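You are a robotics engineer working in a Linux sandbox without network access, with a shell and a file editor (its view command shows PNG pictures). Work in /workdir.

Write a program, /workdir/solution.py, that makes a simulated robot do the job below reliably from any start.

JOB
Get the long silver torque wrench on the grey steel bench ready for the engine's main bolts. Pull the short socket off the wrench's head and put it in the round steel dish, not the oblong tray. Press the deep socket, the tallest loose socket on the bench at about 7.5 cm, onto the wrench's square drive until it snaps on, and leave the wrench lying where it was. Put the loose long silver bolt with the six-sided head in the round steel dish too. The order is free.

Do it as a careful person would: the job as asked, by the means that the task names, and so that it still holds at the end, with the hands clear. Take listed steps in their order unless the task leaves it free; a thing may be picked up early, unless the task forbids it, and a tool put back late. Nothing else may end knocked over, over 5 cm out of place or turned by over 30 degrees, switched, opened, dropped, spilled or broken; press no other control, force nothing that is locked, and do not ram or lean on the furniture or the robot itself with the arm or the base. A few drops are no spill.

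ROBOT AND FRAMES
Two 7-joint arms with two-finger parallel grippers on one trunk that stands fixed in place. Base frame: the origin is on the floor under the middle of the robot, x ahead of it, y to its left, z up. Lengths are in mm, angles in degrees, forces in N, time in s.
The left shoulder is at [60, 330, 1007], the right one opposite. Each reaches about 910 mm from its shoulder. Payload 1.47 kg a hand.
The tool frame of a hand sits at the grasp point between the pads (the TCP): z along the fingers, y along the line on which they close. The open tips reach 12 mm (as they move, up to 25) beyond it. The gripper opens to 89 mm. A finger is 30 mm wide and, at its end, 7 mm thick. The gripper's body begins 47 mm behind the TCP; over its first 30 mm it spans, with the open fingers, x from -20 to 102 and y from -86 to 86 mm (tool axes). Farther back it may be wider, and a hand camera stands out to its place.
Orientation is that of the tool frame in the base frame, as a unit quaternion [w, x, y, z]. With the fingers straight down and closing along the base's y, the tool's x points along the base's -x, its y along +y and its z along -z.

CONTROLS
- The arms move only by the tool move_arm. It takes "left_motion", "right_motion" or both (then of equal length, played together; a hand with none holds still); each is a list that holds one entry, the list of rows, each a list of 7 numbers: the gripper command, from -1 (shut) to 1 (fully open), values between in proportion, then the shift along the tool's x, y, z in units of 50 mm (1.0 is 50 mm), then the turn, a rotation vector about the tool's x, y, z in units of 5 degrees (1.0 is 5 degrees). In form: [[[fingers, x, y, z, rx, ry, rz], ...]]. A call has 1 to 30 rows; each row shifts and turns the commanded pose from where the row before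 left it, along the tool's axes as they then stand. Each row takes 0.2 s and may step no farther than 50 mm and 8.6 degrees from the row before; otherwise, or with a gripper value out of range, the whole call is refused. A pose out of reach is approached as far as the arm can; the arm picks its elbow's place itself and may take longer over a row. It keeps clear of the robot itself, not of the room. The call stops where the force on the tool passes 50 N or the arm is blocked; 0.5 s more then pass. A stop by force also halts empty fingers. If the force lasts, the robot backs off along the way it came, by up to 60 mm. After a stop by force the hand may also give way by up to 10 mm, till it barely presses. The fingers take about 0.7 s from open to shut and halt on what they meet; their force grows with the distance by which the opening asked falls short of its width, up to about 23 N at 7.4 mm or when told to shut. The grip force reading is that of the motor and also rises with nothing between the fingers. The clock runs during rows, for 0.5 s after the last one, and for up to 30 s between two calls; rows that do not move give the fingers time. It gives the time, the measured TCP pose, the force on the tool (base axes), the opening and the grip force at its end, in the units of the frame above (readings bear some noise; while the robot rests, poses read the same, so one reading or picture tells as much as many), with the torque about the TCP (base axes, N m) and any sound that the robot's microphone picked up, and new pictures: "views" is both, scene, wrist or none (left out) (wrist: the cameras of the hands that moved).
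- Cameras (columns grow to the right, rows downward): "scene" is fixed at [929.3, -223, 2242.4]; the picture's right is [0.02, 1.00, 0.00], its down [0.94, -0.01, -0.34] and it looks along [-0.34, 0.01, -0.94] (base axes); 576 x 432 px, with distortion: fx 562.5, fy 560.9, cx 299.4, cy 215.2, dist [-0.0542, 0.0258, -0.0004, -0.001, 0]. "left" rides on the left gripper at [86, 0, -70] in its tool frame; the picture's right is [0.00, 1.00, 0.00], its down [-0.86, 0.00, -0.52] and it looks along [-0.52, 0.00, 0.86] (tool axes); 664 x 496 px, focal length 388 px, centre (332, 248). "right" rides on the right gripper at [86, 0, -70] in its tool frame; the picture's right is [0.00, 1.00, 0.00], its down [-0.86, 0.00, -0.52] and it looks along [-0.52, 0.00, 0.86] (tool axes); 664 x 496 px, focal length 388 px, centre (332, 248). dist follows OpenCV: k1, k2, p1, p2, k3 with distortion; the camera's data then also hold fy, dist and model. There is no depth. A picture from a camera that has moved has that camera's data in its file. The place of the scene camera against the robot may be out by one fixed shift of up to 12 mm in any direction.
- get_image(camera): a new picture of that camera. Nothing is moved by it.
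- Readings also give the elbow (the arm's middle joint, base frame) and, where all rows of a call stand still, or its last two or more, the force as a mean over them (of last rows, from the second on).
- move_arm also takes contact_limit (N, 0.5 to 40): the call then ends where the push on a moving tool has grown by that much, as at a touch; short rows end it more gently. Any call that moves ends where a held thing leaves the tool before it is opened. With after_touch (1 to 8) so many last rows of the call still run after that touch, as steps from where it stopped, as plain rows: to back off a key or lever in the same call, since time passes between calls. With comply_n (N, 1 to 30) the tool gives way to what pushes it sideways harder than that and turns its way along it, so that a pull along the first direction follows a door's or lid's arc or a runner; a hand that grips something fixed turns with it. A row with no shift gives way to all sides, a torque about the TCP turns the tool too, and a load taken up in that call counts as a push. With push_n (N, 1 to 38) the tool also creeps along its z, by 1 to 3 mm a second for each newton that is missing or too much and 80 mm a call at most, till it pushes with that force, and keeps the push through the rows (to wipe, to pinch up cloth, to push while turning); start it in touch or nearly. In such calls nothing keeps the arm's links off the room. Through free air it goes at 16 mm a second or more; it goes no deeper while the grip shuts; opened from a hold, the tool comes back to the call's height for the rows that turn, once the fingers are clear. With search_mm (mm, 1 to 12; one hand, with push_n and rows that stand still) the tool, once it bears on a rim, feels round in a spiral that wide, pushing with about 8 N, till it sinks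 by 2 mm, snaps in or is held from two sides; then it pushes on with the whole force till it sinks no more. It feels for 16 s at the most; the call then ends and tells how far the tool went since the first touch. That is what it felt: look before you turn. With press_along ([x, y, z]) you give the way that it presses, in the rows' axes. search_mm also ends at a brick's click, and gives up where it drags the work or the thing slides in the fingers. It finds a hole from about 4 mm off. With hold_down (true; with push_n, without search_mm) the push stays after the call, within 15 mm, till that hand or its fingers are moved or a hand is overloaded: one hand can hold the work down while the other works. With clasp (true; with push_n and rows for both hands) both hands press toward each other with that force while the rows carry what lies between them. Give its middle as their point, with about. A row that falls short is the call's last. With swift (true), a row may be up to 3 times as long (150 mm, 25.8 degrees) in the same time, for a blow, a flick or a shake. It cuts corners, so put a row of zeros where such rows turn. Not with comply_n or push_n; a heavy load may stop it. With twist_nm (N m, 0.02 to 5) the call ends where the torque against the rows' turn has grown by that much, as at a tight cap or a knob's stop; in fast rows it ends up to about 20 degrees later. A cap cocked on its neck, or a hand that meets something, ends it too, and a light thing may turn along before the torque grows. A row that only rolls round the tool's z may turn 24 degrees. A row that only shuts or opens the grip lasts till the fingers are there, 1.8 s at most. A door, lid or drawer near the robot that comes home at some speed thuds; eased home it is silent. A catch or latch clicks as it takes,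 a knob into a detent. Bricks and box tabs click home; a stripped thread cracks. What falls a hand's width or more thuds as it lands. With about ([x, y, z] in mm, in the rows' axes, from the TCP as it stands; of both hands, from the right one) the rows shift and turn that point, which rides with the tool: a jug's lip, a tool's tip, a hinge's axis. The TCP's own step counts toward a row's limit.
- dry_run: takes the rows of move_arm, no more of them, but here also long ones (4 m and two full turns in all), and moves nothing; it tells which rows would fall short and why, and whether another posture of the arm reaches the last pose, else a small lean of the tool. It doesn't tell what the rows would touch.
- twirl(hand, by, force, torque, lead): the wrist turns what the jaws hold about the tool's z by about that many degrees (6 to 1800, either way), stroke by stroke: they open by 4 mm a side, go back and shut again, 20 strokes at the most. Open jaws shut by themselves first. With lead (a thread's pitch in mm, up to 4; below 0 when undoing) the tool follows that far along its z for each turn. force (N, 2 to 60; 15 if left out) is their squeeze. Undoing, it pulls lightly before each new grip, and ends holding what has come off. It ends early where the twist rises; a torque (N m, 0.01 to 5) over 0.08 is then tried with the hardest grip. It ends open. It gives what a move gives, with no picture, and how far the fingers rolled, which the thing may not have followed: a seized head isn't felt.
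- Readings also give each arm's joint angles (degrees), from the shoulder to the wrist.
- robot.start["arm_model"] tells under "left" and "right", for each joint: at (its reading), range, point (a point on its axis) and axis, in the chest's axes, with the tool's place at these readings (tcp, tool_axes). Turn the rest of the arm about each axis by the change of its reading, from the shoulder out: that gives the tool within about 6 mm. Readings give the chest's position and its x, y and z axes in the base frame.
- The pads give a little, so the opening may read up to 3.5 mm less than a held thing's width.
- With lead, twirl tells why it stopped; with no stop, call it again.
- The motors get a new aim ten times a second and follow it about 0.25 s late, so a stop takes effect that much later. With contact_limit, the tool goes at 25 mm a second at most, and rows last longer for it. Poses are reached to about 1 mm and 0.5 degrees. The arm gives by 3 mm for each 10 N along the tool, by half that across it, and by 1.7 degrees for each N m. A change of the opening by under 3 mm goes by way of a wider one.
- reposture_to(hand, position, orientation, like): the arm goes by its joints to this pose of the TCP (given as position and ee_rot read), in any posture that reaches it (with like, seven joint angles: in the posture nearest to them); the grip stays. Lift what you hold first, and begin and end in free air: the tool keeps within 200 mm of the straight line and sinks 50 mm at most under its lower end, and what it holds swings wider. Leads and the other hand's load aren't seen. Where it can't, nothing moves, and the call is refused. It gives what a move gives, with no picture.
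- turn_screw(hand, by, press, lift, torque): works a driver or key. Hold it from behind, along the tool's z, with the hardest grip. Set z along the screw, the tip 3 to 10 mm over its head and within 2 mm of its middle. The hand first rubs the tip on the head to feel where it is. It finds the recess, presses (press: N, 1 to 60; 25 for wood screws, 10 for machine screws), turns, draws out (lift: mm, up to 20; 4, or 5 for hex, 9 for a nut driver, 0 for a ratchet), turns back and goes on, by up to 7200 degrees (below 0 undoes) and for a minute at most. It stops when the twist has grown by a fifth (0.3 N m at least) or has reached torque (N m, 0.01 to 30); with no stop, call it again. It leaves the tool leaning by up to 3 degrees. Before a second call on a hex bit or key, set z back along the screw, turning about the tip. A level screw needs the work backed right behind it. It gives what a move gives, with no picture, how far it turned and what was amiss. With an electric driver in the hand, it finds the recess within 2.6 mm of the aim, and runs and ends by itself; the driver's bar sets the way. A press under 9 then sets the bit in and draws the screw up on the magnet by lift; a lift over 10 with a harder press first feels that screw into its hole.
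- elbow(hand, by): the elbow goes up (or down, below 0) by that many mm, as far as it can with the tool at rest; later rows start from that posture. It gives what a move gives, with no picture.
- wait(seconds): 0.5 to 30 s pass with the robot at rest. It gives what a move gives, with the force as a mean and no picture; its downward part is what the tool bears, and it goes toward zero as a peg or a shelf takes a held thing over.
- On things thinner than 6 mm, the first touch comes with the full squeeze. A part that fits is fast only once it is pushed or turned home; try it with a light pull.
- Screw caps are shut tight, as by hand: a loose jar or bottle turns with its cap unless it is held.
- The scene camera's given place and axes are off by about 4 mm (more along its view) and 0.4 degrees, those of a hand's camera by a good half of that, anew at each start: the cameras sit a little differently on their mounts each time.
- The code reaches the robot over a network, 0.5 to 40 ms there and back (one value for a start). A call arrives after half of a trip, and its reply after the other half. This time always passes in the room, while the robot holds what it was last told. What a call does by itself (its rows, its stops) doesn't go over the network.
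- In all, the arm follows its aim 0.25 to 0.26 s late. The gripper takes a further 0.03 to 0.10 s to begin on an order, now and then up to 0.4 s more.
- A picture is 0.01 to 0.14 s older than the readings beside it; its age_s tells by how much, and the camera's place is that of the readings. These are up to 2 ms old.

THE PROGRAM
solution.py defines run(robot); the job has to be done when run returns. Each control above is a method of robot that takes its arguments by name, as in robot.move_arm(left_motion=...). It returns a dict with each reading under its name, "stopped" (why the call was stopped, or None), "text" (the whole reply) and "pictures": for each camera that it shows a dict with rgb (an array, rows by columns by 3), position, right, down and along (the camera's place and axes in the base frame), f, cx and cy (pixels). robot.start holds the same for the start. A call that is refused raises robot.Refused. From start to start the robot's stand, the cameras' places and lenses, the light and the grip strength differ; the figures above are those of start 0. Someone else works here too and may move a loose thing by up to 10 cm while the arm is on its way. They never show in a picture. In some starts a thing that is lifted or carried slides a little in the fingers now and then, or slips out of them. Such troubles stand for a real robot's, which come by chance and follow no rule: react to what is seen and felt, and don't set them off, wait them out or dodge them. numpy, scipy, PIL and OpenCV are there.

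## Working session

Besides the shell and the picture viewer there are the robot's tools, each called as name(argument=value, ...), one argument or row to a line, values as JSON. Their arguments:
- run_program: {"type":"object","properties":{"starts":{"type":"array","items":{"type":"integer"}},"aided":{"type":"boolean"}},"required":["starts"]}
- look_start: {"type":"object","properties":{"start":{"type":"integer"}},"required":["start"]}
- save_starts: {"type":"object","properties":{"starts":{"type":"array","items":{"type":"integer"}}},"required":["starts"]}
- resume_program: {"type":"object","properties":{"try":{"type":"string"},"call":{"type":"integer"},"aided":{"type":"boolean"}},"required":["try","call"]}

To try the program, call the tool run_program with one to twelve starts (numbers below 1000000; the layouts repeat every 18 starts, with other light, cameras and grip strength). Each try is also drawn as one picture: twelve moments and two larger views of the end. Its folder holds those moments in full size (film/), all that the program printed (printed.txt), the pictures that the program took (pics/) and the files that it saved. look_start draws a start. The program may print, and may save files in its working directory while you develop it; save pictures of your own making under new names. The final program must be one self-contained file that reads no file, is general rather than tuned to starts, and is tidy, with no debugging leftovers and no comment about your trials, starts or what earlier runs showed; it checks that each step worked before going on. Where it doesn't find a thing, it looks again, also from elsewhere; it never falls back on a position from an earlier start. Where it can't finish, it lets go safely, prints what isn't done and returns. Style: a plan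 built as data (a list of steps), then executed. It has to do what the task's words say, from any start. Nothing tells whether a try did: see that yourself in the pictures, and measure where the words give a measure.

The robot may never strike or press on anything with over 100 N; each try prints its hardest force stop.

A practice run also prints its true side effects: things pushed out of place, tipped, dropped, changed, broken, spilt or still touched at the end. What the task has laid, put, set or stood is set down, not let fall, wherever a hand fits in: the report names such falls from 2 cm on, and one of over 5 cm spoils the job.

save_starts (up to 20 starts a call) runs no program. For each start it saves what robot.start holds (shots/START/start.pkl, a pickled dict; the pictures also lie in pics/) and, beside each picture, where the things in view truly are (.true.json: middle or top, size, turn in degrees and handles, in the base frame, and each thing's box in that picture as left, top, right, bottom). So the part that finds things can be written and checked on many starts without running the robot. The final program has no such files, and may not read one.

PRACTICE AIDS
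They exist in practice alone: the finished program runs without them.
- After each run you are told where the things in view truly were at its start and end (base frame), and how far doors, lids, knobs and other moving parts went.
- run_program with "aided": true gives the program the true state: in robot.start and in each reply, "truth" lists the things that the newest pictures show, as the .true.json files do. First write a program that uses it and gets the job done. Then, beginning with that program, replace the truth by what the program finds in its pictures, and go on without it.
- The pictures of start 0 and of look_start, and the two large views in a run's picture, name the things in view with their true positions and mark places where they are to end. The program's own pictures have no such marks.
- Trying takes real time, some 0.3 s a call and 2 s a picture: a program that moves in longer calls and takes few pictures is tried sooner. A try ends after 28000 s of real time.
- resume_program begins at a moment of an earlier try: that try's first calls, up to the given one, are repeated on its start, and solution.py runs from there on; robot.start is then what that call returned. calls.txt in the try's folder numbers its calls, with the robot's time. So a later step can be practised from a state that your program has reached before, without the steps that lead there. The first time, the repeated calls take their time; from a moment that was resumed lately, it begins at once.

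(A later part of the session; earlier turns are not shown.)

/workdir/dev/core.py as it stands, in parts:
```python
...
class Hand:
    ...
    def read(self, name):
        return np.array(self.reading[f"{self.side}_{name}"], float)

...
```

```bash
cd /workdir; sed -n 1,360p dev/p2.py
```

```text
# ------------------------------------------------------------------------------------------------------- hands

class Hand:
    """One arm with its gripper and its camera. Its orientation is given as a facing and a pitch (see tool_axes)."""

    def __init__(self, robot, side):
        self.robot, self.side, self.reading = robot, side, robot.start
        self.sign = 1 if side == "left" else -1
        self.shoulder = SHOULDER * [1, self.sign, 1]
        self.aperture = OPEN
        self.mount = Thing(OPEN_FINGERS, np.zeros(4))
        self.parked = False

    def read(self, name):
        return np.array(self.reading[f"{self.side}_{name}"], float)

    @property
    def position(self):
        return self.read("position")

    @property
    def axes(self):
        return Rotation.from_quat(np.roll(self.read("ee_rot"), -1)).as_matrix()

    @property
    def attitude(self):
        facing = bearing(self.axes[:, 1]) + 90
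        return facing, math.degrees(math.atan2(self.axes[:, 2] @ heading(facing), -self.axes[2, 2]))

    @property
    def opening(self):
        return float(self.read("grip_width"))

    @property
    def holding(self):
        return self.aperture == 0 and self.opening > 5

    def outward(self, place):
        return bearing(place[:2] - self.shoulder[:2])

    def twist(self, place, facing):
        return wrapped(facing - self.outward(place))

    def reaches(self, position, attitude):
        along = tool_axes(*attitude)[:, 2]
        wrist = position - HAND_LENGTH * along - self.shoulder
        stretch = math.hypot(wrist @ along, np.linalg.norm(np.cross(wrist, along)) - WRIST_OFFSET)
        return stretch <= ARM_LENGTH and abs(self.twist(position, attitude[0])) <= MOST_TWIST

    def row(self, shift=(0, 0, 0), turn=(0, 0, 0)):
        return [float(value) for value in (2 * self.aperture / OPEN - 1, *np.divide(shift, 50), *np.divide(turn, 5))]

    def path(self, goal, attitude, pace):
        """Positions and axes from the present pose to the goal; the wrist turns by way of the middle of its range."""
        first, last = (np.array([self.outward(place) + self.twist(place, facing), pitch])
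                       for place, (facing, pitch) in ((self.position, self.attitude), (goal, attitude)))
        count = math.ceil(max(np.linalg.norm(goal - self.position) / pace, np.linalg.norm(last - first) / 7, 1))
        frames = [self.axes] + [tool_axes(*pair) for pair in np.linspace(first, last, count + 1)[1:]]
        return np.linspace(self.position, goal, count + 1), frames

    def follow(self, positions, frames):
        self.play([self.row(before.T @ way, Rotation.from_matrix(before.T @ after).as_rotvec(degrees=True))
                   for way, (before, after) in zip(np.diff(positions, axis=0), itertools.pairwise(frames))]
                  + [self.row()] * 2)

    def play(self, rows, **options):
        """Plays the rows and tells whether they ended at a touch, or at the end of a search, as was asked for."""
        self.parked = False
        for first in range(0, len(rows), 30):
            self.reading = self.robot.move_arm(**{f"{self.side}_motion": [rows[first:first + 30]]}, **options)
            stopped = self.reading["stopped"]
            if stopped and ("search_mm" in options or "changed by as much as was asked" in stopped):
                return True
            if stopped and "left the tool" in stopped:
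                raise Slip(f"the thing in the {self.side} hand slipped out")
            if stopped:
                raise Setback(f"the {self.side} hand {stopped}")
        return False

    def go(self, position, attitude=None, within=4.0, pace=40.0):
        """Moves through free air, and makes up for what the arm falls short."""
        attitude = attitude or self.attitude
        for _ in range(3):
            self.follow(*self.path(position, attitude, pace))
            if np.linalg.norm(self.position - position) <= within:
                return
        if np.linalg.norm(self.position - position) > within + 3:
            raise Setback(f"the {self.side} hand does not get to {np.round(position)}")

    def shift(self, way, pace=25.0, settle=1, **options):
        count = math.ceil(max(np.linalg.norm(way) / pace, 1))
        return self.play([self.row(self.axes.T @ way / count)] * count + [self.row()] * settle, **options)

    def feel(self, way, limit=4.0):
        """Shifts gently, and tells whether a touch ended it."""
        return self.shift(way, 4.0, settle=0, contact_limit=limit)

    def push(self, force, **options):
        self.play([self.row()] * 6, push_n=force, **options)

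    def fingers(self, aperture):
        self.aperture = aperture
        self.play([self.row()])

    def swing(self, position, attitude, elbow_out=False):
        """Goes by the joints, well above the bench, to a posture with the wrist in the middle of its range."""
        azimuth = self.outward(position)
        if elbow_out:
            like = self.sign * np.array([45, 0, 58, 0, -95, 0, 48]) + [azimuth, 60, 0, 80, 0, 32, 0]
        else:
            like = [azimuth, 10, 0, 105, 0, 55, wrapped(azimuth - attitude[0])]
        orientation = np.roll(Rotation.from_matrix(tool_axes(*attitude)).as_quat(), 1)
        self.parked = False
        self.reading = self.robot.reposture_to(
            hand=self.side, position=position.tolist(), orientation=orientation.tolist(), like=np.array(like).tolist())
        if self.reading["stopped"]:
            raise Setback(f"the {self.side} hand {self.reading['stopped']}")

    def rise(self, height, within=10.0):
        """Goes up to that height, drawing in if the arm is stretched."""
        if self.position[2] < height - within:
            goal = at_height(self.position, height)
            if not self.reaches(goal, self.attitude):
                goal -= 25 * heading(self.outward(goal))
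            self.go(goal, within=within)

    def picture(self):
        return self.robot.get_image(camera=self.side)["pictures"][self.side]

    def look(self):
        """A view from the hand's camera, set right for its mount and with the fingers left out."""
        picture = self.picture()
        if self.mount.match < 0.8 and self.opening > OPEN - 1:
            self.mount = best_match([self.mount, camera_mount(picture)])
        mount = self.mount.pose if self.mount.match > FAIR_MATCH else np.zeros(4)
        given = np.array([picture["right"], picture["down"], picture["along"]])
        axes = spin("z", mount[3]) @ given
        tip = 14 + 13 * math.sqrt(max(0.0, 1 - self.opening / OPEN))
        finger = np.array([[x, y + self.opening / 2, z] for x in (-18, 18)
                           for y, z in ((-2, tip), (10, tip), (-2, -45), (22, -40))])
        fingers = [picture["position"] + (finger * [1, side, 1] - CAMERA_PLACE) @ CAMERA_AXES.T @ given
                   for side in (1, -1)]
        return View(picture, picture["position"] - mount[:3] @ axes, axes).without(fingers)

    def look_down(self, place, height):
        """A view straight down on the place from that height, or from as near to it as the arm gets."""
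        attitude = self.outward(place), CAMERA_TILT
        distance = min(apart(place, self.shoulder), CAMERA_REACH - 0.5 * max(0.0, height - SHOULDER[2] - 90))
        camera = at_height(self.shoulder + distance * heading(attitude[0]), height)
        self.aperture = OPEN
        self.go(camera - tool_axes(*attitude) @ CAMERA_PLACE, attitude, within=8)
        return self.look()


# --------------------------------------------------------------------------------------------------------- job

class Known(dict):
    """The things that have been found, by name."""

    def __missing__(self, name):
        raise Setback(f"the {name} has not been found")


class Job:
    """The two hands, what is known of the bench, and the checks and actions of the plan's steps."""

    def __init__(self, robot):
        self.troubles = Setback, robot.Refused
        self.left, self.right = self.hands = Hand(robot, "left"), Hand(robot, "right")
        self.bench = None
        self.things = Known()
        self.sweeps = itertools.cycle((500, 580, 420))
        self.doubted = {}
        self.misses = []
        self.load = None
        self.on_drive = None
        self.snapped = False
        self.stowed = set()

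    # ---- getting about

    def other(self, hand):
        return self.right if hand is self.left else self.left

    def nearer_hand(self, place):
        return min(self.hands, key=lambda hand: apart(hand.shoulder, place))

    def hand_for(self, place):
        """The hand that serves the dish if it reaches the place, or else the nearer one."""
        hand = self.nearer_hand(self.things[DISH].place)
        return hand if apart(place, hand.shoulder) <= UPRIGHT_REACH else self.nearer_hand(place)

    def park(self, hand):
        if not hand.parked:
            if self.bench is not None:
                hand.rise(self.bench + 170)
            hand.swing(hand.shoulder + [400, 90 * hand.sign, 90], (0, CAMERA_TILT))
            hand.parked = True

    def make_way_for(self, hand):
        self.park(self.other(hand))
        hand.rise(self.bench + 150)

    def look_down(self, place, height):
        hand = self.hand_for(place)
        self.make_way_for(hand)
        return hand.look_down(place, self.bench + height)

    def others(self, name):
        return [thing for other, thing in self.things.items() if other != name]

    def room(self, points, name):
        """How far the points stay, sideways, from the things besides the named one that reach up to them."""
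        points, room = np.atleast_2d(points), math.inf
        for thing in self.others(name):
            gaps = thing.distance(points)[points[:, 2] < thing.top + HEAD_ROOM]
            if thing.shape is DISH_SHAPE:
                gaps = np.maximum(gaps, -gaps - DISH_WALL)
            room = gaps.min(initial=room)
        return room

    def lowest(self, hand, position, axes):
        """How low the tool may be there; a carried thing has room to slide right down to the fingertips."""
        points = gripper_points(max(hand.aperture, hand.opening)) @ axes.T
        if self.load:
            corners = self.load.corners @ axes.T
            points = np.vstack([points, corners - max(corners[:, 2].max() + FINGER_TIP, SLIDE_ROOM) * UP])
        floors = [np.where(thing.distance(position + points) < SIDE_ROOM, thing.top + HEAD_ROOM, self.bench)
                  for thing in self.others(self.load and self.load.name)]
        return (np.max(floors, axis=0) - points[:, 2]).max()

    def travel(self, hand, goal, attitude, pace, within):
        """Goes to the goal or as low over it as is safe, rising on the way only over what is there."""
        positions, frames = hand.path(goal, attitude, pace)
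        lows = [max(self.lowest(hand, position, axes), goal[2]) for position, axes in zip(positions, frames)]
        ramp = -20.0 * np.maximum(np.abs(np.arange(-15, 16)) - 1, 0)
        positions[:, 2] = scipy.ndimage.grey_dilation([max(lows[0], hand.position[2]), *lows[1:]], structure=ramp,
                                                      mode="nearest")
        lift = np.linspace(hand.position, positions[0], math.ceil((positions[0, 2] - hand.position[2]) / 15), False)
        hand.follow(np.vstack([lift, positions]), frames[:1] * len(lift) + frames)
        if np.linalg.norm(hand.position - at_height(goal, lows[-1])) > within:
            hand.go(at_height(goal, lows[-1]), attitude, within, pace)

    def free_spot(self, name):
        """A clear place that both hands reach, between the known things and so surely on the bench."""
        corners = cv2.convexHull(np.array([thing.place[:2] for thing in self.things.values()], np.float32))

        def merit(place):
            inside = cv2.pointPolygonTest(corners, (float(place[0]), float(place[1])), True)
            overreach = max(apart(place, hand.shoulder) for hand in self.hands) - EASY_REACH
            return min(self.room(place, name), 130) + min(inside, 25) + 3 * min(inside, 0) - 5 * max(overreach, 0)
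        return max(lattice(range(350, 700, 10), range(-150, 151, 10), [self.bench]), key=merit)

    # ---- finding things

    def within_dish(self, place):
        return apart(place, self.things[DISH].place) < DISH_RADIUS

    def possible(self, name, place):
        """Whether a thing can be there: in reach, at the height of what is under it, and clear of the others."""
        if apart(place, self.nearer_hand(place).shoulder) > FULL_REACH:
            return False
        if name in (WRENCH, DISH):
            return True
        return (place[2] > self.bench + DISH_FLOOR / 2) == self.within_dish(place) and all(
            thing.distance(place) > 0 for thing in self.others(name) if thing.shape is not DISH_SHAPE)

    def spot(self, name, views, middle, reach, free_height=0.0):
        """Searches the views for a thing, on the bench and in the dish; None if it is not there."""
        dish, areas = self.things[DISH].place, []
        if name not in (WRENCH, DISH):
            sockets = [thing.corners(2) for thing in self.others(name) if thing.shape in STANDING.values()]
            views = [view.without(sockets) for view in views]
            if apart(middle, dish) < max(reach) + DISH_RADIUS:
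                areas.append((views, dish + DISH_FLOOR * UP, (60, 60)))
            views = [view.without([dish + 1.03 * DISH_SHAPE.edges[:, :3]]) for view in views]
        areas.append((views, at_height(middle, self.bench), reach, free_height))
        found = best_match(fit for shape in SHAPES[name] for area in areas
                           for fit in search(shape, *area, allowed=lambda place: self.possible(name, place)))
        return found if found and found.match > FAIR_MATCH else None

    def sweep(self):
        """Views of the whole bench from well above it, with the middle and the reach of what they show."""
        ahead, views = next(self.sweeps), []
        for hand in (self.right, self.left):
            self.park(self.other(hand))
            self.park(hand)
            hand.aperture = OPEN
            for forward, aside in ((0, 110), (20, -40), (0, -190)):
                camera = hand.shoulder + [ahead + forward, aside * hand.sign, 215]
                hand.go(camera - tool_axes(0, CAMERA_TILT) @ CAMERA_PLACE, (0, CAMERA_TILT), within=10)
                views.append(hand.look())
        return views, np.array([ahead + 100, 0]), (200, 720)

    def set_bench(self, height):
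        for thing in self.things.values():
            thing.pose[2] += height - self.bench
        self.bench = height

    def survey(self):
        """Finds the things; the heights at which they fit best give that of the bench."""
        views, middle, reach = self.sweep()
        dish = best_match(thing for drop in range(80, 400, 20) for thing in
                          search(DISH_SHAPE, views, at_height(middle, SHOULDER[2] - drop), reach, 14, 1, 3))
        if dish is None or dish.match < FAIR_MATCH:
            raise Setback("the dish is not in view")
        self.bench, self.things, heights = dish.pose[2], Known({DISH: dish}), [dish.pose[2]]
        for name, free_height in ((WRENCH, 16), (BOLT, 8), (DEEP, 8)):
            found = self.spot(name, views, middle, reach, free_height=free_height)
            if found:
                heights.append(found.pose[2])
                found.pose[2], self.things[name] = self.bench, found
                self.set_bench(np.mean(heights))

    def all_found(self):
        return all(name in self.things for name in (WRENCH, DEEP, BOLT, DISH))

    def look_for(self, name, place, height):
        view = self.look_down(place, height)
        return view, self.spot(name, [view], view.place, (0.55 * height, 0.7 * height))

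    def leads(self, name):
        """Where a thing may be: where it last was, or where it shows from round about there, or anywhere."""
        last = self.things[name].place
        yield self.things[name]
        for x, y in ((-20, 0), (-60, 170), (-60, -170), (110, 0)):
            yield self.look_for(name, last + [x, y, 0], WIDE_LOOK)[1]
        yield self.spot(name, *self.sweep())

    def locate(self, name):
        """Finds a thing anew from close above it, by one good view or by two fair ones that agree."""
        for lead in filter(None, self.leads(name)):
            needed = GOOD_MATCH
            for aside in ([0, 0, 0], [-45, 0, 0], [0, 45, 0]):
                view, found = self.look_for(name, lead.place + aside, CLOSE_LOOK)
                if found and found.match > needed and apart(found.place, lead.place) < 30:
                    self.things[name] = found
                    return view
                if found:
                    lead, needed = found, FAIR_MATCH
                elif any(aside):
                    break
        raise Setback(f"the {name} is not to be found")

    def confirm(self, name, hand):
        """Checks from just above a thing that it has not moved, unless a closer look has since borne that out."""
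        thing = self.things[name]
        found = refine(thing.shape, thing.pose, [hand.look()], [1, 1, 0, 0.5 if len(thing.shape.yaws) > 1 else 0])
        borne_out = name in self.doubted and apart(self.doubted[name], thing.place) < 3
        if found.match < WEAK_MATCH and not borne_out:
            self.doubted[name] = thing.place.copy()
            raise Setback(f"the {name} is not seen under the hand")

    def inspect_drive(self):
        """Looks at the wrench's head from two places and notes which socket, if any, sits on its drive."""
        views = [self.locate(WRENCH)]
        pose = self.things[WRENCH].pose
        views.append(self.look_down(pose[:3] + 55 * heading(pose[3]), CLOSE_LOOK))
        fits = {name: refine(shape, pose + [0, 0, SEAT_HEIGHT + 5, 0], views, [0.7, 0.7, 3, 0])
                for name, shape in STANDING.items()}
```

```bash
cd /workdir; sed -n 361,700p dev/p2.py
```

```text
        fits[None] = best_match(refine(DRIVE_SHAPE, pose + [0, 0, 0, yaw], views, [0.5, 0.5, 0, 4])
                                for yaw in range(0, 90, 30))
        name = max(fits, key=lambda name: fits[name].match)
        if fits[name].match < WEAK_MATCH:
            raise Setback("the wrench's drive cannot be made out")
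        self.on_drive = name
        if name:
            self.things[name] = fits[name]
        else:
            pose[:2] = fits[None].pose[:2]

    # ---- handling things

    def grasp_point(self, name, pitch):
        thing, lean = self.things[name], math.radians(abs(pitch))
        along, height = thing.shape.grasp
        tips = FINGER_TIP * math.cos(lean) + FINGER_WIDTH / 2 * math.sin(lean)
        return thing.place + along * heading(thing.pose[3]) + max(height, tips + 2) * UP

    def grasps(self, name):
        """All ways to take a thing from above: square on or askew, off its middle, by its ends, leaning."""
        thing, width = self.things[name], WIDTH[name]
        if thing.shape is STANDING.get(name):
            ways, shifts = [(facing, width, width, 0) for facing in range(0, 360, 15)], [0]
        else:
            shifts = [0, -7, 7]
            ways = [(thing.pose[3] + turn + math.degrees(skew), width,
                     (width + FINGER_WIDTH * math.sin(abs(skew))) / math.cos(skew), 6 * abs(skew))
                    for turn in (0, 180) for skew in np.radians([0, -20, 20, -35, 35])]
            if name in LENGTH:
                ways += [(thing.pose[3] + turn, LENGTH[name], LENGTH[name], 2.5) for turn in (90, 270)]
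        return [Grasp(hand, self.grasp_point(name, pitch) + shift * heading(facing), (facing, pitch), width,
                      min(span + play, OPEN), cost + abs(shift) / 4 + pitch / 12 + (22 - play) / 8)
                for hand, (facing, width, span, cost), shift, pitch, play
                in itertools.product(self.hands, ways, shifts, (0, 20, 35), (22, 10))]

    def grasp_room(self, name, grasp):
        return self.room(grasp.position + gripper_points(grasp.aperture) @ tool_axes(*grasp.attitude).T, name)

    def best_grasp(self, name, grasps, favourite=None):
        """Of the grasps in reach, the plainest that leaves the hand room and has not failed there; or None."""
        def merit(grasp):
            hand, position, (facing, _) = grasp[:3]
            misses = sum(apart(place, position) < 10 and abs(wrapped(facing - missed)) < 18
                         for place, missed in self.misses)
            room = self.grasp_room(name, grasp)
            return (min(room, 8) + min(room, 0) + 8 * (hand is favourite) - grasp.cost - 5 * misses
                    - (hand.twist(position, facing) / 90) ** 2)
        return max((grasp for grasp in grasps if grasp.hand.reaches(grasp.position + 60 * UP, grasp.attitude)),
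                   key=merit, default=None)

    def close_on(self, name, grasp):
        """Comes down round a thing from just above it, and shuts the fingers on it."""
        hand, position = grasp[:2]
        self.misses.append((position, grasp.attitude[0]))
        if hand.feel(position - hand.position):
            if hand.position[2] > position[2] + 5:
                raise Setback(f"the hand met something on its way to the {name}")
            hand.shift(3 * UP)
        hand.fingers(0)
        if not -4 < hand.opening - grasp.width < 3:
            hand.fingers(grasp.aperture)
            raise Setback(f"the fingers did not close on the {name}")
        self.misses.pop()

    def take_load(self, hand, name):
        """Notes how the held thing, which the fingers have set square and centred, lies in the hand."""
        thing = self.things[name]
        thing.pose[3] += wrapped(hand.attitude[0] - thing.pose[3], 90)
        corners = (thing.corners() - hand.position) @ hand.axes
        self.load = Load(hand, name, corners - corners.mean(0) * [0, 1, 0])
        self.stowed.discard(name)

    def pick_up(self, name, grasp):
        if grasp is None:
            raise Setback(f"the {name} is out of reach")
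        hand = grasp.hand
        self.make_way_for(hand)
        hand.aperture = grasp.aperture
        self.travel(hand, grasp.position + 58 * UP, grasp.attitude, 30, 1.5)
        self.confirm(name, hand)
        self.close_on(name, grasp)
        self.take_load(hand, name)

    def carry(self, goal, facing=None, pitch=None):
        """Takes the held thing to the goal, low over the bench; by default the hand ends facing outward."""
        hand, name, _ = self.load
        attitude = hand.outward(goal) if facing is None else facing, hand.attitude[1] if pitch is None else pitch
        try:
            self.travel(hand, at_height(goal, self.bench + SLIDE_ROOM), attitude, 16, 3)
        finally:
            self.things[name].pose[:3] = at_height(hand.position, self.bench)
        if not hand.holding:
            raise Slip(f"the {name} slipped out")

    def set_down(self, floor):
        """Lowers the held thing till it rests on a floor of that height, lets go and draws the hand up."""
        hand, name, _ = self.load
        touched = hand.feel((floor + self.load.hang - 14 - hand.position[2]) * UP, 3)
        if not hand.holding:
            raise Slip(f"the {name} slipped out")
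        if not touched:
            raise Setback(f"there is nothing under the {name}")
        self.things[name].pose[2] = floor
        self.let_go(hand)

    def put_aside(self):
        self.carry(self.free_spot(self.load.name))
        self.set_down(self.bench)

    def let_go(self, hand):
        self.load = None
        hand.fingers(min(hand.opening + 16, OPEN))
        hand.shift(60 * UP, 12)

    # ---- the short socket comes off

    def short_is_off(self):
        self.inspect_drive()
        return self.on_drive != SHORT

    def hold_wrench(self, hand, shaft):
        """Presses the wrench on the bench with the shut fingers; the touch also tells the bench's height."""
        self.make_way_for(hand)
        hand.go(at_height(shaft, self.bench + 115), (self.things[WRENCH].pose[3], 0), within=1.5, pace=30)
        self.confirm(WRENCH, hand)
        hand.fingers(0)
        contact = at_height(shaft, self.bench + SHAFT_HEIGHT + FINGER_TIP)
        if hand.feel(contact + 12 * UP - hand.position):
            raise Setback("the fingers met something over the wrench")
        hand.go(contact + 12 * UP, within=1.5)
        if not hand.feel(-24 * UP):
            raise Setback("the wrench's shaft is not under the hand")
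        self.set_bench(self.bench + hand.position[2] - contact[2])
        hand.push(HOLD_FORCE, hold_down=True)

    def pull_off(self):
        """One hand holds the wrench down by its shaft; the other pulls the socket up and stands it on the bench."""
        wrench = self.things[WRENCH]
        shaft = wrench.place + HOLD_DISTANCE * heading(wrench.pose[3])
        holder = self.right if shaft[1] < wrench.place[1] else self.left
        puller = self.other(holder)
        self.hold_wrench(holder, shaft)

        attitude = puller.outward(wrench.place), PULL_PITCH
        offset = (SEAT_HEIGHT + 27) * UP - 6 * tool_axes(*attitude)[:, 2]
        puller.aperture = WIDTH[SHORT] + 24
        puller.swing(wrench.place + offset + 130 * UP - 70 * heading(attitude[0]), attitude, elbow_out=True)
        puller.go(wrench.place + offset + 60 * UP, attitude)
        socket = best_match(search(STANDING[SHORT], [puller.look()], wrench.place + SEAT_HEIGHT * UP, (15, 15)))
        if socket is None or socket.match < WEAK_MATCH:
            raise Setback("the short socket is not under the hand")
        self.things[SHORT] = socket
        grasp = Grasp(puller, at_height(socket.place, self.bench) + offset, attitude, WIDTH[SHORT], puller.aperture)
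        puller.go(grasp.position + 40 * UP, attitude, within=1.5)
        self.close_on(SHORT, grasp)
        self.take_load(puller, SHORT)
        start = puller.position[2]
        for _ in range(4):
            puller.shift(10 * UP, 2, settle=2)
            if puller.position[2] > start + 15:
                break
        else:
            puller.shift(-35 * UP, 5)
            raise Setback("the short socket does not come off")
        if not puller.holding:
            raise Slip("the short socket slipped out")
        self.put_aside()
        self.park(puller)
        holder.shift(70 * UP, 8)

    # ---- the deep socket goes on

    def deep_is_on(self):
        self.inspect_drive()
        return self.snapped and self.on_drive == DEEP

    def holds_fast(self, hand):
        """Tries with a light pull whether the held thing is joined to something heavier."""
        for pulled in (3, 6, 9):
            hand.shift(3 * UP, settle=3)
            if hand.read("mean force")[2] < -TUG_FORCE:
                hand.shift(-pulled * UP)
                return True
        return False

    def stand_up(self):
        """Stands the lying deep socket on its drive end, or first lays it where and how a hand can do that."""
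        yaw, place = self.things[DEEP].pose[3], self.free_spot(DEEP)
        position = self.grasp_point(DEEP, TIP_PITCH) - 12 * heading(yaw)
        grasp = self.best_grasp(DEEP, [Grasp(hand, position, (yaw + 180, TIP_PITCH), WIDTH[DEEP], WIDTH[DEEP] + 20)
                                       for hand in self.hands])
        if grasp and self.grasp_room(DEEP, grasp) > 2:
            self.pick_up(DEEP, grasp)
            self.carry(place, pitch=0)
            self.carry(place, pitch=TIP_PITCH + 90)
        else:
            self.pick_up(DEEP, self.best_grasp(DEEP, self.grasps(DEEP)))
            hand = self.load.hand
            facing, pitch = hand.attitude
            to_robot = wrapped(180 - self.things[DEEP].pose[3])
            facings = [other for other in range(-180, 180, 10) if hand.reaches(place + 70 * UP, (other, pitch))]
            self.carry(place, min(facings, key=lambda other: abs(wrapped(other - facing - to_robot)), default=None))
        self.set_down(self.bench)

    def offer_up(self, hand):
        """Brings the held deep socket up beside the wrench's head, gently over the drive, and down to a touch."""
        head = self.things[WRENCH].place
        self.carry(head + 60 * heading(bearing(hand.position - head)), hand.outward(head), 0)
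        above = at_height(head - hand.axes @ self.load.corners.mean(0), head[2] + DRIVE_HEIGHT + self.load.hang + 8)
        hand.rise(above[2], 2)
        self.confirm(WRENCH, hand)
        for goal in (at_height(above, hand.position[2]), above):
            if hand.feel(goal - hand.position, 2.5):
                raise Setback("the deep socket hangs too low in the fingers")
        hand.go(above, within=1)
        hand.feel(-30 * UP)

    def press_on(self):
        hand = self.hand_for(self.things[WRENCH].place)
        if self.on_drive == SHORT:
            raise Setback("the short socket is in the way")
        if self.on_drive != DEEP:
            self.locate(DEEP)
        if self.things[DEEP].shape is LYING[DEEP]:
            return self.stand_up()
        grasp = self.best_grasp(DEEP, self.grasps(DEEP), hand)
        self.pick_up(DEEP, grasp)
        if self.on_drive != DEEP:
            if grasp.hand is not hand or grasp.attitude[1] != 0:
                return self.put_aside()
            self.offer_up(hand)
        grasp.hand.push(PRESS_FORCE, search_mm=5)
        self.snapped = self.holds_fast(grasp.hand)
        if not self.snapped:
            raise Setback("the deep socket did not snap on")
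        self.let_go(grasp.hand)

    # ---- things go in the dish

    def in_dish(self, name):
        """Looks where the dish is, and whether a thing that has been set down in it is still there."""
        self.locate(DISH)
        if name in self.stowed:
            self.locate(name)
        return name in self.stowed and self.within_dish(self.things[name].place)

    def stow(self, name):
        """Sets a thing down in the dish, away from what is there; if the far hand has to take it, only halfway.

        A thing that has fallen into the dish is set down anew, provided that the fingers fit round it.
        """
        dish = self.things[DISH].place
        hand = self.hand_for(dish)
        self.locate(name)
        grasp = self.best_grasp(name, self.grasps(name), hand)
        if self.within_dish(self.things[name].place):
            self.stowed.add(name)
            if grasp is None or self.grasp_room(name, grasp) < 0:
                return
        self.pick_up(name, grasp)
        if grasp.hand is not hand:
            return self.put_aside()
        away = next((bearing(dish - self.things[other].place) for other in self.stowed), hand.outward(dish))
        facing = hand.outward(dish) + wrapped(hand.twist(dish, away + 90), 180) if name == BOLT else None
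        self.carry(dish + DISH_OFFSET[name] * heading(away), facing)
        self.confirm(DISH, hand)
        self.set_down(self.bench + DISH_FLOOR)
        self.stowed.add(name)

    # ---- after a setback, and at the end

    def unload(self):
        if self.load:
            hand = self.load.hand
            if hand.holding and not self.holds_fast(hand) and hand.holding:
                self.put_aside()

    def withdraw(self, hand):
        if hand.holding:
            hand.feel((self.bench + FINGER_TIP - hand.position[2]) * UP, 3)
            self.let_go(hand)
        self.park(hand)

    def clear_hands(self):
        """Stands a carried thing on a clear place, lets go of all else where it rests, and takes both hands away."""
        for action, *arguments in [(self.unload,)] + [(self.withdraw, hand) for hand in self.hands * 2]:
            try:
                action(*arguments)
            except self.troubles as setback:
                print(f"Setback in clearing the hands: {setback}")
        self.load = None


@dataclass(frozen=True)
class Step:
    text: str
    is_done: Callable
    act: Callable
    subject: tuple = ()


PLAN = [
    Step("find the wrench, the deep socket, the dish and the bolt", Job.all_found, Job.survey),
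    Step("pull the short socket off the wrench", Job.short_is_off, Job.pull_off),
    Step("press the deep socket onto the drive", Job.deep_is_on, Job.press_on),
    Step("put the short socket in the dish", Job.in_dish, Job.stow, (SHORT,)),
    Step("put the bolt in the dish", Job.in_dish, Job.stow, (BOLT,)),
    Step("see that the short socket is still in the dish", Job.in_dish, Job.stow, (SHORT,)),
]


def carry_out(job, step):
    """Looks and acts by turns till the step is done; slips do not count among the setbacks that end it."""
    setbacks = 0
    for attempt in range(MOST_ATTEMPTS + 1):
        giving_up = attempt == MOST_ATTEMPTS or setbacks >= MOST_SETBACKS
        try:
            if step.is_done(job, *step.subject):
                return True
            if not giving_up:
                step.act(job, *step.subject)
        except job.troubles as setback:
            print(f"Setback in '{step.text}': {setback}")
            setbacks += not isinstance(setback, Slip)
            job.clear_hands()
        if giving_up:
            return False


def run(robot):
    job = Job(robot)
    undone = [step.text for step in PLAN if not carry_out(job, step)]
    job.clear_hands()
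    print("Not done: " + "; ".join(undone) if undone else "All done.")
```

```bash
cd /workdir; python3 -m pyflakes dev/core.py 2>&1 | head; awk 'length > 120 {print FILENAME": "FNR": "length}' dev/core.py; python3 - <<'E'
import ast,re
src=open('dev/core.py').read()
t=ast.parse(src)
names=set()
for n in ast.walk(t):
    if isinstance(n,(ast.FunctionDef,ast.ClassDef)): names.add(n.name)
for n in t.body:
    if isinstance(n,ast.Assign):
        for x in ast.walk(n.targets[0]):
            if isinstance(x,ast.Name): names.add(x.id)
    if isinstance(n,ast.Import):
        for a in n.names: names.add(a.name)
    if isinstance(n,ast.ImportFrom):
        for a in n.names: names.add(a.name)
for n in sorted(names):
    c=len(re.findall(r'\b'+re.escape(n)+r'\b',src))
    if c<2: print('unused?',n,c)
E
ls runs | tail -5; ls; df -h /workdir | tail -1
```

```text
python3.13: No module named pyflakes
unused? __missing__ 1
unused? numpy 1
unused? run 1
020_start31
020_start32
020_start35
020_start36
020_start37
dev
pics
runs
shots
solution.py
start0
/dev/vda        252G  2.9G   79G   4% /
```

```bash
cd /workdir; cp dev/core.py solution.py; cp dev/core.py dev/core_v4.py; python3 -c "import solution; print(len(solution.PLAN))"; grep -n "open(\|truth\|log" solution.py; md5sum solution.py
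```

```text
6
233:    light = cv2.GaussianBlur(np.log(rgb.astype(np.float32) + 25), (0, 0), 0.7)
150c9c486ecae18a92185657176165f0  solution.py
```

run_program(
  starts=[101,102,103,104,105,106,107,108,109,110,111,112],
  aided=false,
)

```text
start 101: the program ran to its end; ended at 340 s after 172 calls; force stops 0; side effects: none; picture: runs/021_start101/film.png
truly, at the start (base frame, mm): torque wrench middle [660.0, -253.0, 818.0], turned -90.0 degrees; spare main bolt middle [569.0, 362.0, 808.0], turned 0.0 degrees; steel parts dish middle [559.0, -315.0, 821.0], turned -90.0 degrees; deep socket middle [570.0, -180.0, 837.0], turned -90.0 degrees; torque setting grip middle [660.0, -491.0, 815.0], turned to 200.0 degrees (shut 0.0, open 300.0); socket middle [660.0, -100.0, 845.0], turned -90.0 degrees
truly, at the end (base frame, mm): torque wrench middle [664.0, -252.0, 818.0], turned -91.0 degrees; spare main bolt middle [540.0, -309.0, 822.0], turned 1.0 degrees; steel parts dish middle [559.0, -315.0, 821.0], turned -90.0 degrees; socket middle [601.0, -313.0, 827.0], turned -90.0 degrees; torque setting grip middle [662.0, -490.0, 815.0], turned to 200.1 degrees (shut 0.0, open 300.0); deep socket middle [666.0, -99.0, 862.0], turned -85.0 degrees
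truly, parts that move: torque setting grip turns from 0 (shut) to 300 (open) degrees: 200 at the start, 200 to 200.2 on the way, 200.1 at the end; fastener drawer slides from 0 (shut) to 360 (open) mm: 0 at the start, 0 to 0 on the way, 0 at the end; gasket drawer slides from 0 (shut) to 360 (open) mm: 0 at the start, 0 to 0 on the way, 0 at the end; ratchet reverse lever turns from -25 (shut) to 25 (open) degrees: -25 at the start, -25 to -25 on the way, -25 at the end
Setback in 'put the short socket in the dish': the thing in the right hand slipped out
Setback in 'put the short socket in the dish': the short socket slipped out
Setback in 'put the bolt in the dish': the thing in the right hand slipped out
All done.

start 102: the program ran to its end; ended at 246 s after 123 calls; force stops 0; side effects: none; picture: runs/021_start102/film.png
truly, at the start (base frame, mm): torque wrench middle [660.0, -303.0, 818.0], turned -90.0 degrees; spare main bolt middle [569.0, 312.0, 808.0], turned 0.0 degrees; steel parts dish middle [559.0, -365.0, 821.0], turned -90.0 degrees; deep socket middle [570.0, -230.0, 837.0], turned -90.0 degrees; torque setting grip middle [660.0, -541.0, 815.0], turned to 200.0 degrees (shut 0.0, open 300.0); socket middle [660.0, -150.0, 845.0], turned -90.0 degrees
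truly, at the end (base frame, mm): torque wrench middle [665.0, -301.0, 818.0], turned -91.0 degrees; spare main bolt middle [545.0, -350.0, 822.0], turned -7.0 degrees; steel parts dish middle [559.0, -365.0, 821.0], turned -90.0 degrees; socket middle [595.0, -368.0, 834.0], turned -118.0 degrees; torque setting grip middle [662.0, -538.0, 815.0], turned to 200.1 degrees (shut 0.0, open 300.0); deep socket middle [667.0, -148.0, 862.0], turned -89.0 degrees
truly, parts that move: torque setting grip turns from 0 (shut) to 300 (open) degrees: 200 at the start, 200 to 200.2 on the way, 200.1 at the end; fastener drawer slides from 0 (shut) to 360 (open) mm: 0 at the start, 0 to 0 on the way, 0 at the end; gasket drawer slides from 0 (shut) to 360 (open) mm: 0 at the start, 0 to 0 on the way, 0 at the end; ratchet reverse lever turns from -25 (shut) to 25 (open) degrees: -25 at the start, -25 to -25 on the way, -25 at the end
All done.

start 103: the program ran to its end; ended at 295 s after 151 calls; force stops 0; side effects: none; picture: runs/021_start103/film.png
truly, at the start (base frame, mm): torque wrench middle [660.0, -303.0, 818.0], turned -90.0 degrees; spare main bolt middle [569.0, 312.0, 808.0], turned 0.0 degrees; steel parts dish middle [559.0, -365.0, 821.0], turned -90.0 degrees; deep socket middle [570.0, -230.0, 837.0], turned -90.0 degrees; socket middle [660.0, -150.0, 845.0], turned -90.0 degrees
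truly, at the end (base frame, mm): torque wrench middle [662.0, -303.0, 818.0], turned -90.0 degrees; spare main bolt middle [545.0, -350.0, 822.0], turned -9.0 degrees; steel parts dish middle [559.0, -365.0, 821.0], turned -90.0 degrees; socket middle [592.0, -368.0, 826.0], turned 85.0 degrees; torque setting grip middle [662.0, -541.0, 815.0], turned to 200.2 degrees (shut 0.0, open 300.0); deep socket middle [662.0, -150.0, 862.0], turned -89.0 degrees
truly, parts that move: torque setting grip turns from 0 (shut) to 300 (open) degrees: 200 at the start, 200 to 200.3 on the way, 200.2 at the end; fastener drawer slides from 0 (shut) to 360 (open) mm: 0 at the start, 0 to 0 on the way, 0 at the end; gasket drawer slides from 0 (shut) to 360 (open) mm: 0 at the start, 0 to 0 on the way, 0 at the end; ratchet reverse lever turns from -25 (shut) to 25 (open) degrees: -25 at the start, -25 to -25 on the way, -25 at the end
Setback in 'put the short socket in the dish': the thing in the right hand slipped out
Setback in 'put the short socket in the dish': the thing in the right hand slipped out
All done.

start 104: the program ran to its end; ended at 250 s after 121 calls; force stops 0; side effects: none; picture: runs/021_start104/film.png
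truly, at the start (base frame, mm): torque wrench middle [660.0, -303.0, 818.0], turned -90.0 degrees; spare main bolt middle [569.0, 312.0, 808.0], turned 0.0 degrees; steel parts dish middle [559.0, -365.0, 821.0], turned -90.0 degrees; deep socket middle [570.0, -230.0, 837.0], turned -90.0 degrees; socket middle [660.0, -150.0, 845.0], turned -90.0 degrees; torque setting grip middle [660.0, -541.0, 815.0], turned to 200.0 degrees (shut 0.0, open 300.0)
truly, at the end (base frame, mm): torque wrench middle [666.0, -301.0, 818.0], turned -91.0 degrees; spare main bolt middle [547.0, -349.0, 822.0], turned -6.0 degrees; steel parts dish middle [559.0, -365.0, 821.0], turned -90.0 degrees; socket middle [593.0, -367.0, 834.0], turned -118.0 degrees; torque setting grip middle [662.0, -539.0, 815.0], turned to 200.2 degrees (shut 0.0, open 300.0); deep socket middle [668.0, -148.0, 862.0], turned -89.0 degrees
truly, parts that move: torque setting grip turns from 0 (shut) to 300 (open) degrees: 200 at the start, 200 to 200.2 on the way, 200.2 at the end; fastener drawer slides from 0 (shut) to 360 (open) mm: 0 at the start, 0 to 0 on the way, 0 at the end; gasket drawer slides from 0 (shut) to 360 (open) mm: 0 at the start, 0 to 0 on the way, 0 at the end; ratchet reverse lever turns from -25 (shut) to 25 (open) degrees: -25 at the start, -25 to -25 on the way, -25 at the end
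All done.

start 105: the program ran to its end; ended at 243 s after 121 calls; force stops 0; side effects: none; picture: runs/021_start105/film.png
truly, at the start (base frame, mm): torque wrench middle [660.0, -303.0, 818.0], turned -90.0 degrees; spare main bolt middle [569.0, 312.0, 808.0], turned 0.0 degrees; steel parts dish middle [559.0, -365.0, 821.0], turned -90.0 degrees; deep socket middle [570.0, -230.0, 837.0], turned -90.0 degrees; socket middle [660.0, -150.0, 845.0], turned -90.0 degrees
truly, at the end (base frame, mm): torque wrench middle [664.0, -303.0, 818.0], turned -91.0 degrees; spare main bolt middle [542.0, -379.0, 822.0], turned 176.0 degrees; steel parts dish middle [559.0, -365.0, 821.0], turned -90.0 degrees; socket middle [596.0, -366.0, 834.0], turned -118.0 degrees; torque setting grip middle [661.0, -541.0, 815.0], turned to 200.1 degrees (shut 0.0, open 300.0); deep socket middle [666.0, -150.0, 862.0], turned -89.0 degrees
truly, parts that move: torque setting grip turns from 0 (shut) to 300 (open) degrees: 200 at the start, 200 to 200.2 on the way, 200.1 at the end; fastener drawer slides from 0 (shut) to 360 (open) mm: 0 at the start, 0 to 0 on the way, 0 at the end; gasket drawer slides from 0 (shut) to 360 (open) mm: 0 at the start, 0 to 0 on the way, 0 at the end
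All done.

start 106: the program ran to its end; ended at 244 s after 119 calls; force stops 0; side effects: none; picture: runs/021_start106/film.png
truly, at the start (base frame, mm): torque wrench middle [660.0, -303.0, 818.0], turned -90.0 degrees; spare main bolt middle [569.0, 312.0, 808.0], turned 0.0 degrees; steel parts dish middle [559.0, -365.0, 821.0], turned -90.0 degrees; deep socket middle [570.0, -230.0, 837.0], turned -90.0 degrees
truly, at the end (base frame, mm): torque wrench middle [664.0, -303.0, 818.0], turned -91.0 degrees; spare main bolt middle [543.0, -378.0, 822.0], turned 176.0 degrees; steel parts dish middle [559.0, -365.0, 821.0], turned -90.0 degrees; socket middle [594.0, -367.0, 834.0], turned -119.0 degrees; torque setting grip middle [661.0, -540.0, 815.0], turned to 200.2 degrees (shut 0.0, open 300.0); deep socket middle [666.0, -150.0, 862.0], turned -89.0 degrees
truly, parts that move: torque setting grip turns from 0 (shut) to 300 (open) degrees: 200 at the start, 200 to 200.3 on the way, 200.2 at the end; fastener drawer slides from 0 (shut) to 360 (open) mm: 0 at the start, 0 to 0 on the way, 0 at the end; gasket drawer slides from 0 (shut) to 360 (open) mm: 0 at the start, 0 to 0 on the way, 0 at the end
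All done.

start 107: the program ran to its end; ended at 270 s after 133 calls; force stops 0; side effects: none; picture: runs/021_start107/film.png
truly, at the start (base frame, mm): torque wrench middle [660.0, -303.0, 818.0], turned -90.0 degrees; spare main bolt middle [569.0, 312.0, 808.0], turned 0.0 degrees; steel parts dish middle [559.0, -365.0, 821.0], turned -90.0 degrees; deep socket middle [570.0, -230.0, 837.0], turned -90.0 degrees; socket middle [660.0, -150.0, 845.0], turned -90.0 degrees
truly, at the end (base frame, mm): torque wrench middle [663.0, -303.0, 818.0], turned -91.0 degrees; spare main bolt middle [542.0, -378.0, 822.0], turned 174.0 degrees; steel parts dish middle [559.0, -365.0, 821.0], turned -90.0 degrees; socket middle [592.0, -367.0, 826.0], turned 87.0 degrees; torque setting grip middle [661.0, -541.0, 815.0], turned to 200.2 degrees (shut 0.0, open 300.0); deep socket middle [665.0, -150.0, 862.0], turned -89.0 degrees
truly, parts that move: torque setting grip turns from 0 (shut) to 300 (open) degrees: 200 at the start, 200 to 200.3 on the way, 200.2 at the end; fastener drawer slides from 0 (shut) to 360 (open) mm: 0 at the start, 0 to 0 on the way, 0 at the end; gasket drawer slides from 0 (shut) to 360 (open) mm: 0 at the start, 0 to 0 on the way, 0 at the end
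Setback in 'put the short socket in the dish': the thing in the right hand slipped out
All done.

start 108: the program ran to its end; ended at 240 s after 119 calls; force stops 0; side effects: none; picture: runs/021_start108/film.png
truly, at the start (base frame, mm): torque wrench middle [660.0, -353.0, 818.0], turned -90.0 degrees; spare main bolt middle [569.0, 262.0, 808.0], turned 0.0 degrees; steel parts dish middle [559.0, -415.0, 821.0], turned -90.0 degrees; deep socket middle [570.0, -280.0, 837.0], turned -90.0 degrees; socket middle [660.0, -200.0, 845.0], turned -90.0 degrees
truly, at the end (base frame, mm): torque wrench middle [664.0, -353.0, 818.0], turned -91.0 degrees; spare main bolt middle [543.0, -420.0, 822.0], turned 170.0 degrees; steel parts dish middle [559.0, -415.0, 821.0], turned -90.0 degrees; socket middle [594.0, -420.0, 834.0], turned -121.0 degrees; deep socket middle [666.0, -200.0, 862.0], turned -78.0 degrees; torque setting grip middle [661.0, -590.0, 815.0], turned to 200.1 degrees (shut 0.0, open 300.0)
truly, parts that move: torque setting grip turns from 0 (shut) to 300 (open) degrees: 200 at the start, 200 to 200.2 on the way, 200.1 at the end; fastener drawer slides from 0 (shut) to 360 (open) mm: 0 at the start, 0 to 0 on the way, 0 at the end; gasket drawer slides from 0 (shut) to 360 (open) mm: 0 at the start, 0 to 0 on the way, 0 at the end
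All done.

start 109: the program ran to its end; ended at 268 s after 133 calls; force stops 0; side effects: none; picture: runs/021_start109/film.png
truly, at the start (base frame, mm): torque wrench middle [660.0, -253.0, 818.0], turned -90.0 degrees; spare main bolt middle [569.0, 362.0, 808.0], turned 0.0 degrees; steel parts dish middle [559.0, -315.0, 821.0], turned -90.0 degrees; deep socket middle [570.0, -180.0, 837.0], turned -90.0 degrees; socket middle [660.0, -100.0, 845.0], turned -90.0 degrees
truly, at the end (base frame, mm): torque wrench middle [664.0, -250.0, 818.0], turned -90.0 degrees; spare main bolt middle [545.0, -309.0, 822.0], turned -1.0 degrees; steel parts dish middle [559.0, -315.0, 821.0], turned -90.0 degrees; socket middle [592.0, -314.0, 834.0], turned -112.0 degrees; torque setting grip middle [662.0, -488.0, 815.0], turned to 200.2 degrees (shut 0.0, open 300.0); deep socket middle [665.0, -97.0, 862.0], turned -85.0 degrees
truly, parts that move: torque setting grip turns from 0 (shut) to 300 (open) degrees: 200 at the start, 200 to 200.3 on the way, 200.2 at the end; fastener drawer slides from 0 (shut) to 360 (open) mm: 0 at the start, 0 to 0 on the way, 0 at the end; gasket drawer slides from 0 (shut) to 360 (open) mm: 0 at the start, 0 to 0 on the way, 0 at the end
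All done.

start 110: the program ran to its end; ended at 106 s after 154 calls; force stops 0; side effects: socket is still touched; picture: runs/021_start110/film.png
truly, at the start (base frame, mm): torque wrench middle [660.0, -303.0, 818.0], turned -90.0 degrees; spare main bolt middle [569.0, 312.0, 808.0], turned 0.0 degrees; steel parts dish middle [559.0, -365.0, 821.0], turned -90.0 degrees; deep socket middle [570.0, -230.0, 837.0], turned -90.0 degrees; socket middle [660.0, -150.0, 845.0], turned -90.0 degrees
truly, at the end (base frame, mm): torque wrench middle [664.0, -301.0, 818.0], turned -90.0 degrees; spare main bolt middle [569.0, 312.0, 808.0], turned 0.0 degrees; steel parts dish middle [571.0, -393.0, 821.0], turned -89.0 degrees; socket middle [591.0, -17.0, 923.0], turned -61.0 degrees; deep socket middle [570.0, -230.0, 837.0], turned -90.0 degrees; paste brush middle [820.0, 162.0, 805.0], turned -85.0 degrees; torque setting grip middle [662.0, -539.0, 815.0], turned to 200.2 degrees (shut 0.0, open 300.0); moly paste tin middle [960.0, -130.0, 814.0], turned -90.0 degrees; new valve lifter middle [935.0, -200.0, 824.0], turned -90.0 degrees
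truly, parts that move: torque setting grip turns from 0 (shut) to 300 (open) degrees: 200 at the start, 200 to 200.3 on the way, 200.2 at the end; fastener drawer slides from 0 (shut) to 360 (open) mm: 0 at the start, 0 to 0 on the way, 0 at the end; gasket drawer slides from 0 (shut) to 360 (open) mm: 0 at the start, 0 to 0 on the way, 0 at the end
ds: it found no way there; nothing moved
Setback in clearing the hands: it found no way there; nothing moved
Setback in 'put the bolt in the dish': it found no way there; nothing moved
Setback in clearing the hands: it found no way there; nothing moved
Setback in clearing the hands: it found no way there; nothing moved
Setback in 'put the bolt in the dish': it found no way there; nothing moved
Setback in clearing the hands: it found no way there; nothing moved
Setback in clearing the hands: it found no way there; nothing moved
Setback in 'see that the short socket is still in the dish': it found no way there; nothing moved
Setback in clearing the hands: it found no way there; nothing moved
Setback in clearing the hands: it found no way there; nothing moved
Setback in 'see that the short socket is still in the dish': it found no way there; nothing moved
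Setback in clearing the hands: it found no way there; nothing moved
Setback in clearing the hands: it found no way there; nothing moved
Setback in 'see that the short socket is still in the dish': it found no way there; nothing moved
Setback in clearing the hands: it found no way there; nothing moved
Setback in clearing the hands: it found no way there; nothing moved
Setback in 'see that the short socket is still in the dish': it found no way there; nothing moved
Setback in clearing the hands: it found no way there; nothing moved
Setback in clearing the hands: it found no way there; nothing moved
Setback in 'see that the short socket is still in the dish': it found no way there; nothing moved
Setback in clearing the hands: it found no way there; nothing moved
Setback in clearing the hands: it found no way there; nothing moved
Setback in 'see that the short socket is still in the dish': it found no way there; nothing moved
Setback in clearing the hands: it found no way there; nothing moved
Setback in clearing the hands: it found no way there; nothing moved
Setback in 'see that the short socket is still in the dish': it found no way there; nothing moved
Setback in clearing the hands: it found no way there; nothing moved
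Setback in clearing the hands: it found no way there; nothing moved
Setback in clearing the hands: it found no way there; nothing moved
Setback in clearing the hands: it found no way there; nothing moved
Not done: pull the short socket off the wrench; press the deep socket onto the drive; put the short socket in the dish; put the bolt in the dish; see that the short socket is still in the dish

start 111: the program ran to its end; ended at 331 s after 166 calls; force stops 0; side effects: none; picture: runs/021_start111/film.png
truly, at the start (base frame, mm): torque wrench middle [660.0, -353.0, 818.0], turned -90.0 degrees; spare main bolt middle [569.0, 262.0, 808.0], turned 0.0 degrees; steel parts dish middle [559.0, -415.0, 821.0], turned -90.0 degrees; deep socket middle [570.0, -280.0, 837.0], turned -90.0 degrees; torque setting grip middle [660.0, -591.0, 815.0], turned to 200.0 degrees (shut 0.0, open 300.0); socket middle [660.0, -200.0, 845.0], turned -90.0 degrees
truly, at the end (base frame, mm): torque wrench middle [664.0, -351.0, 818.0], turned -91.0 degrees; spare main bolt middle [542.0, -420.0, 822.0], turned 169.0 degrees; steel parts dish middle [559.0, -415.0, 821.0], turned -90.0 degrees; socket middle [593.0, -420.0, 826.0], turned 81.0 degrees; deep socket middle [666.0, -198.0, 862.0], turned -78.0 degrees; torque setting grip middle [662.0, -589.0, 815.0], turned to 200.2 degrees (shut 0.0, open 300.0)
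truly, parts that move: torque setting grip turns from 0 (shut) to 300 (open) degrees: 200 at the start, 200 to 200.2 on the way, 200.2 at the end; fastener drawer slides from 0 (shut) to 360 (open) mm: 0 at the start, 0 to 0 on the way, 0 at the end; gasket drawer slides from 0 (shut) to 360 (open) mm: 0 at the start, 0 to 0 on the way, 0 at the end
Setback in 'put the short socket in the dish': the thing in the right hand slipped out
Setback in 'put the bolt in the dish': the thing in the right hand slipped out
Setback in 'put the bolt in the dish': the thing in the right hand slipped out
All done.

start 112: the program ran to its end; ended at 262 s after 129 calls; force stops 0; side effects: none; picture: runs/021_start112/film.png
truly, at the start (base frame, mm): torque wrench middle [660.0, -253.0, 818.0], turned -90.0 degrees; spare main bolt middle [569.0, 362.0, 808.0], turned 0.0 degrees; steel parts dish middle [559.0, -315.0, 821.0], turned -90.0 degrees; deep socket middle [570.0, -180.0, 837.0], turned -90.0 degrees; socket middle [660.0, -100.0, 845.0], turned -90.0 degrees; paste brush middle [820.0, 212.0, 805.0], turned -85.0 degrees
truly, at the end (base frame, mm): torque wrench middle [665.0, -253.0, 818.0], turned -91.0 degrees; spare main bolt middle [544.0, -310.0, 822.0], turned 0.0 degrees; steel parts dish middle [559.0, -315.0, 821.0], turned -90.0 degrees; socket middle [592.0, -315.0, 834.0], turned -112.0 degrees; torque setting grip middle [661.0, -490.0, 815.0], turned to 200.2 degrees (shut 0.0, open 300.0); deep socket middle [668.0, -100.0, 862.0], turned -85.0 degrees
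truly, parts that move: torque setting grip turns from 0 (shut) to 300 (open) degrees: 200 at the start, 200 to 200.3 on the way, 200.2 at the end; fastener drawer slides from 0 (shut) to 360 (open) mm: 0 at the start, 0 to 0 on the way, 0 at the end; gasket drawer slides from 0 (shut) to 360 (open) mm: 0 at the start, 0 to 0 on the way, 0 at the end
All done.
```

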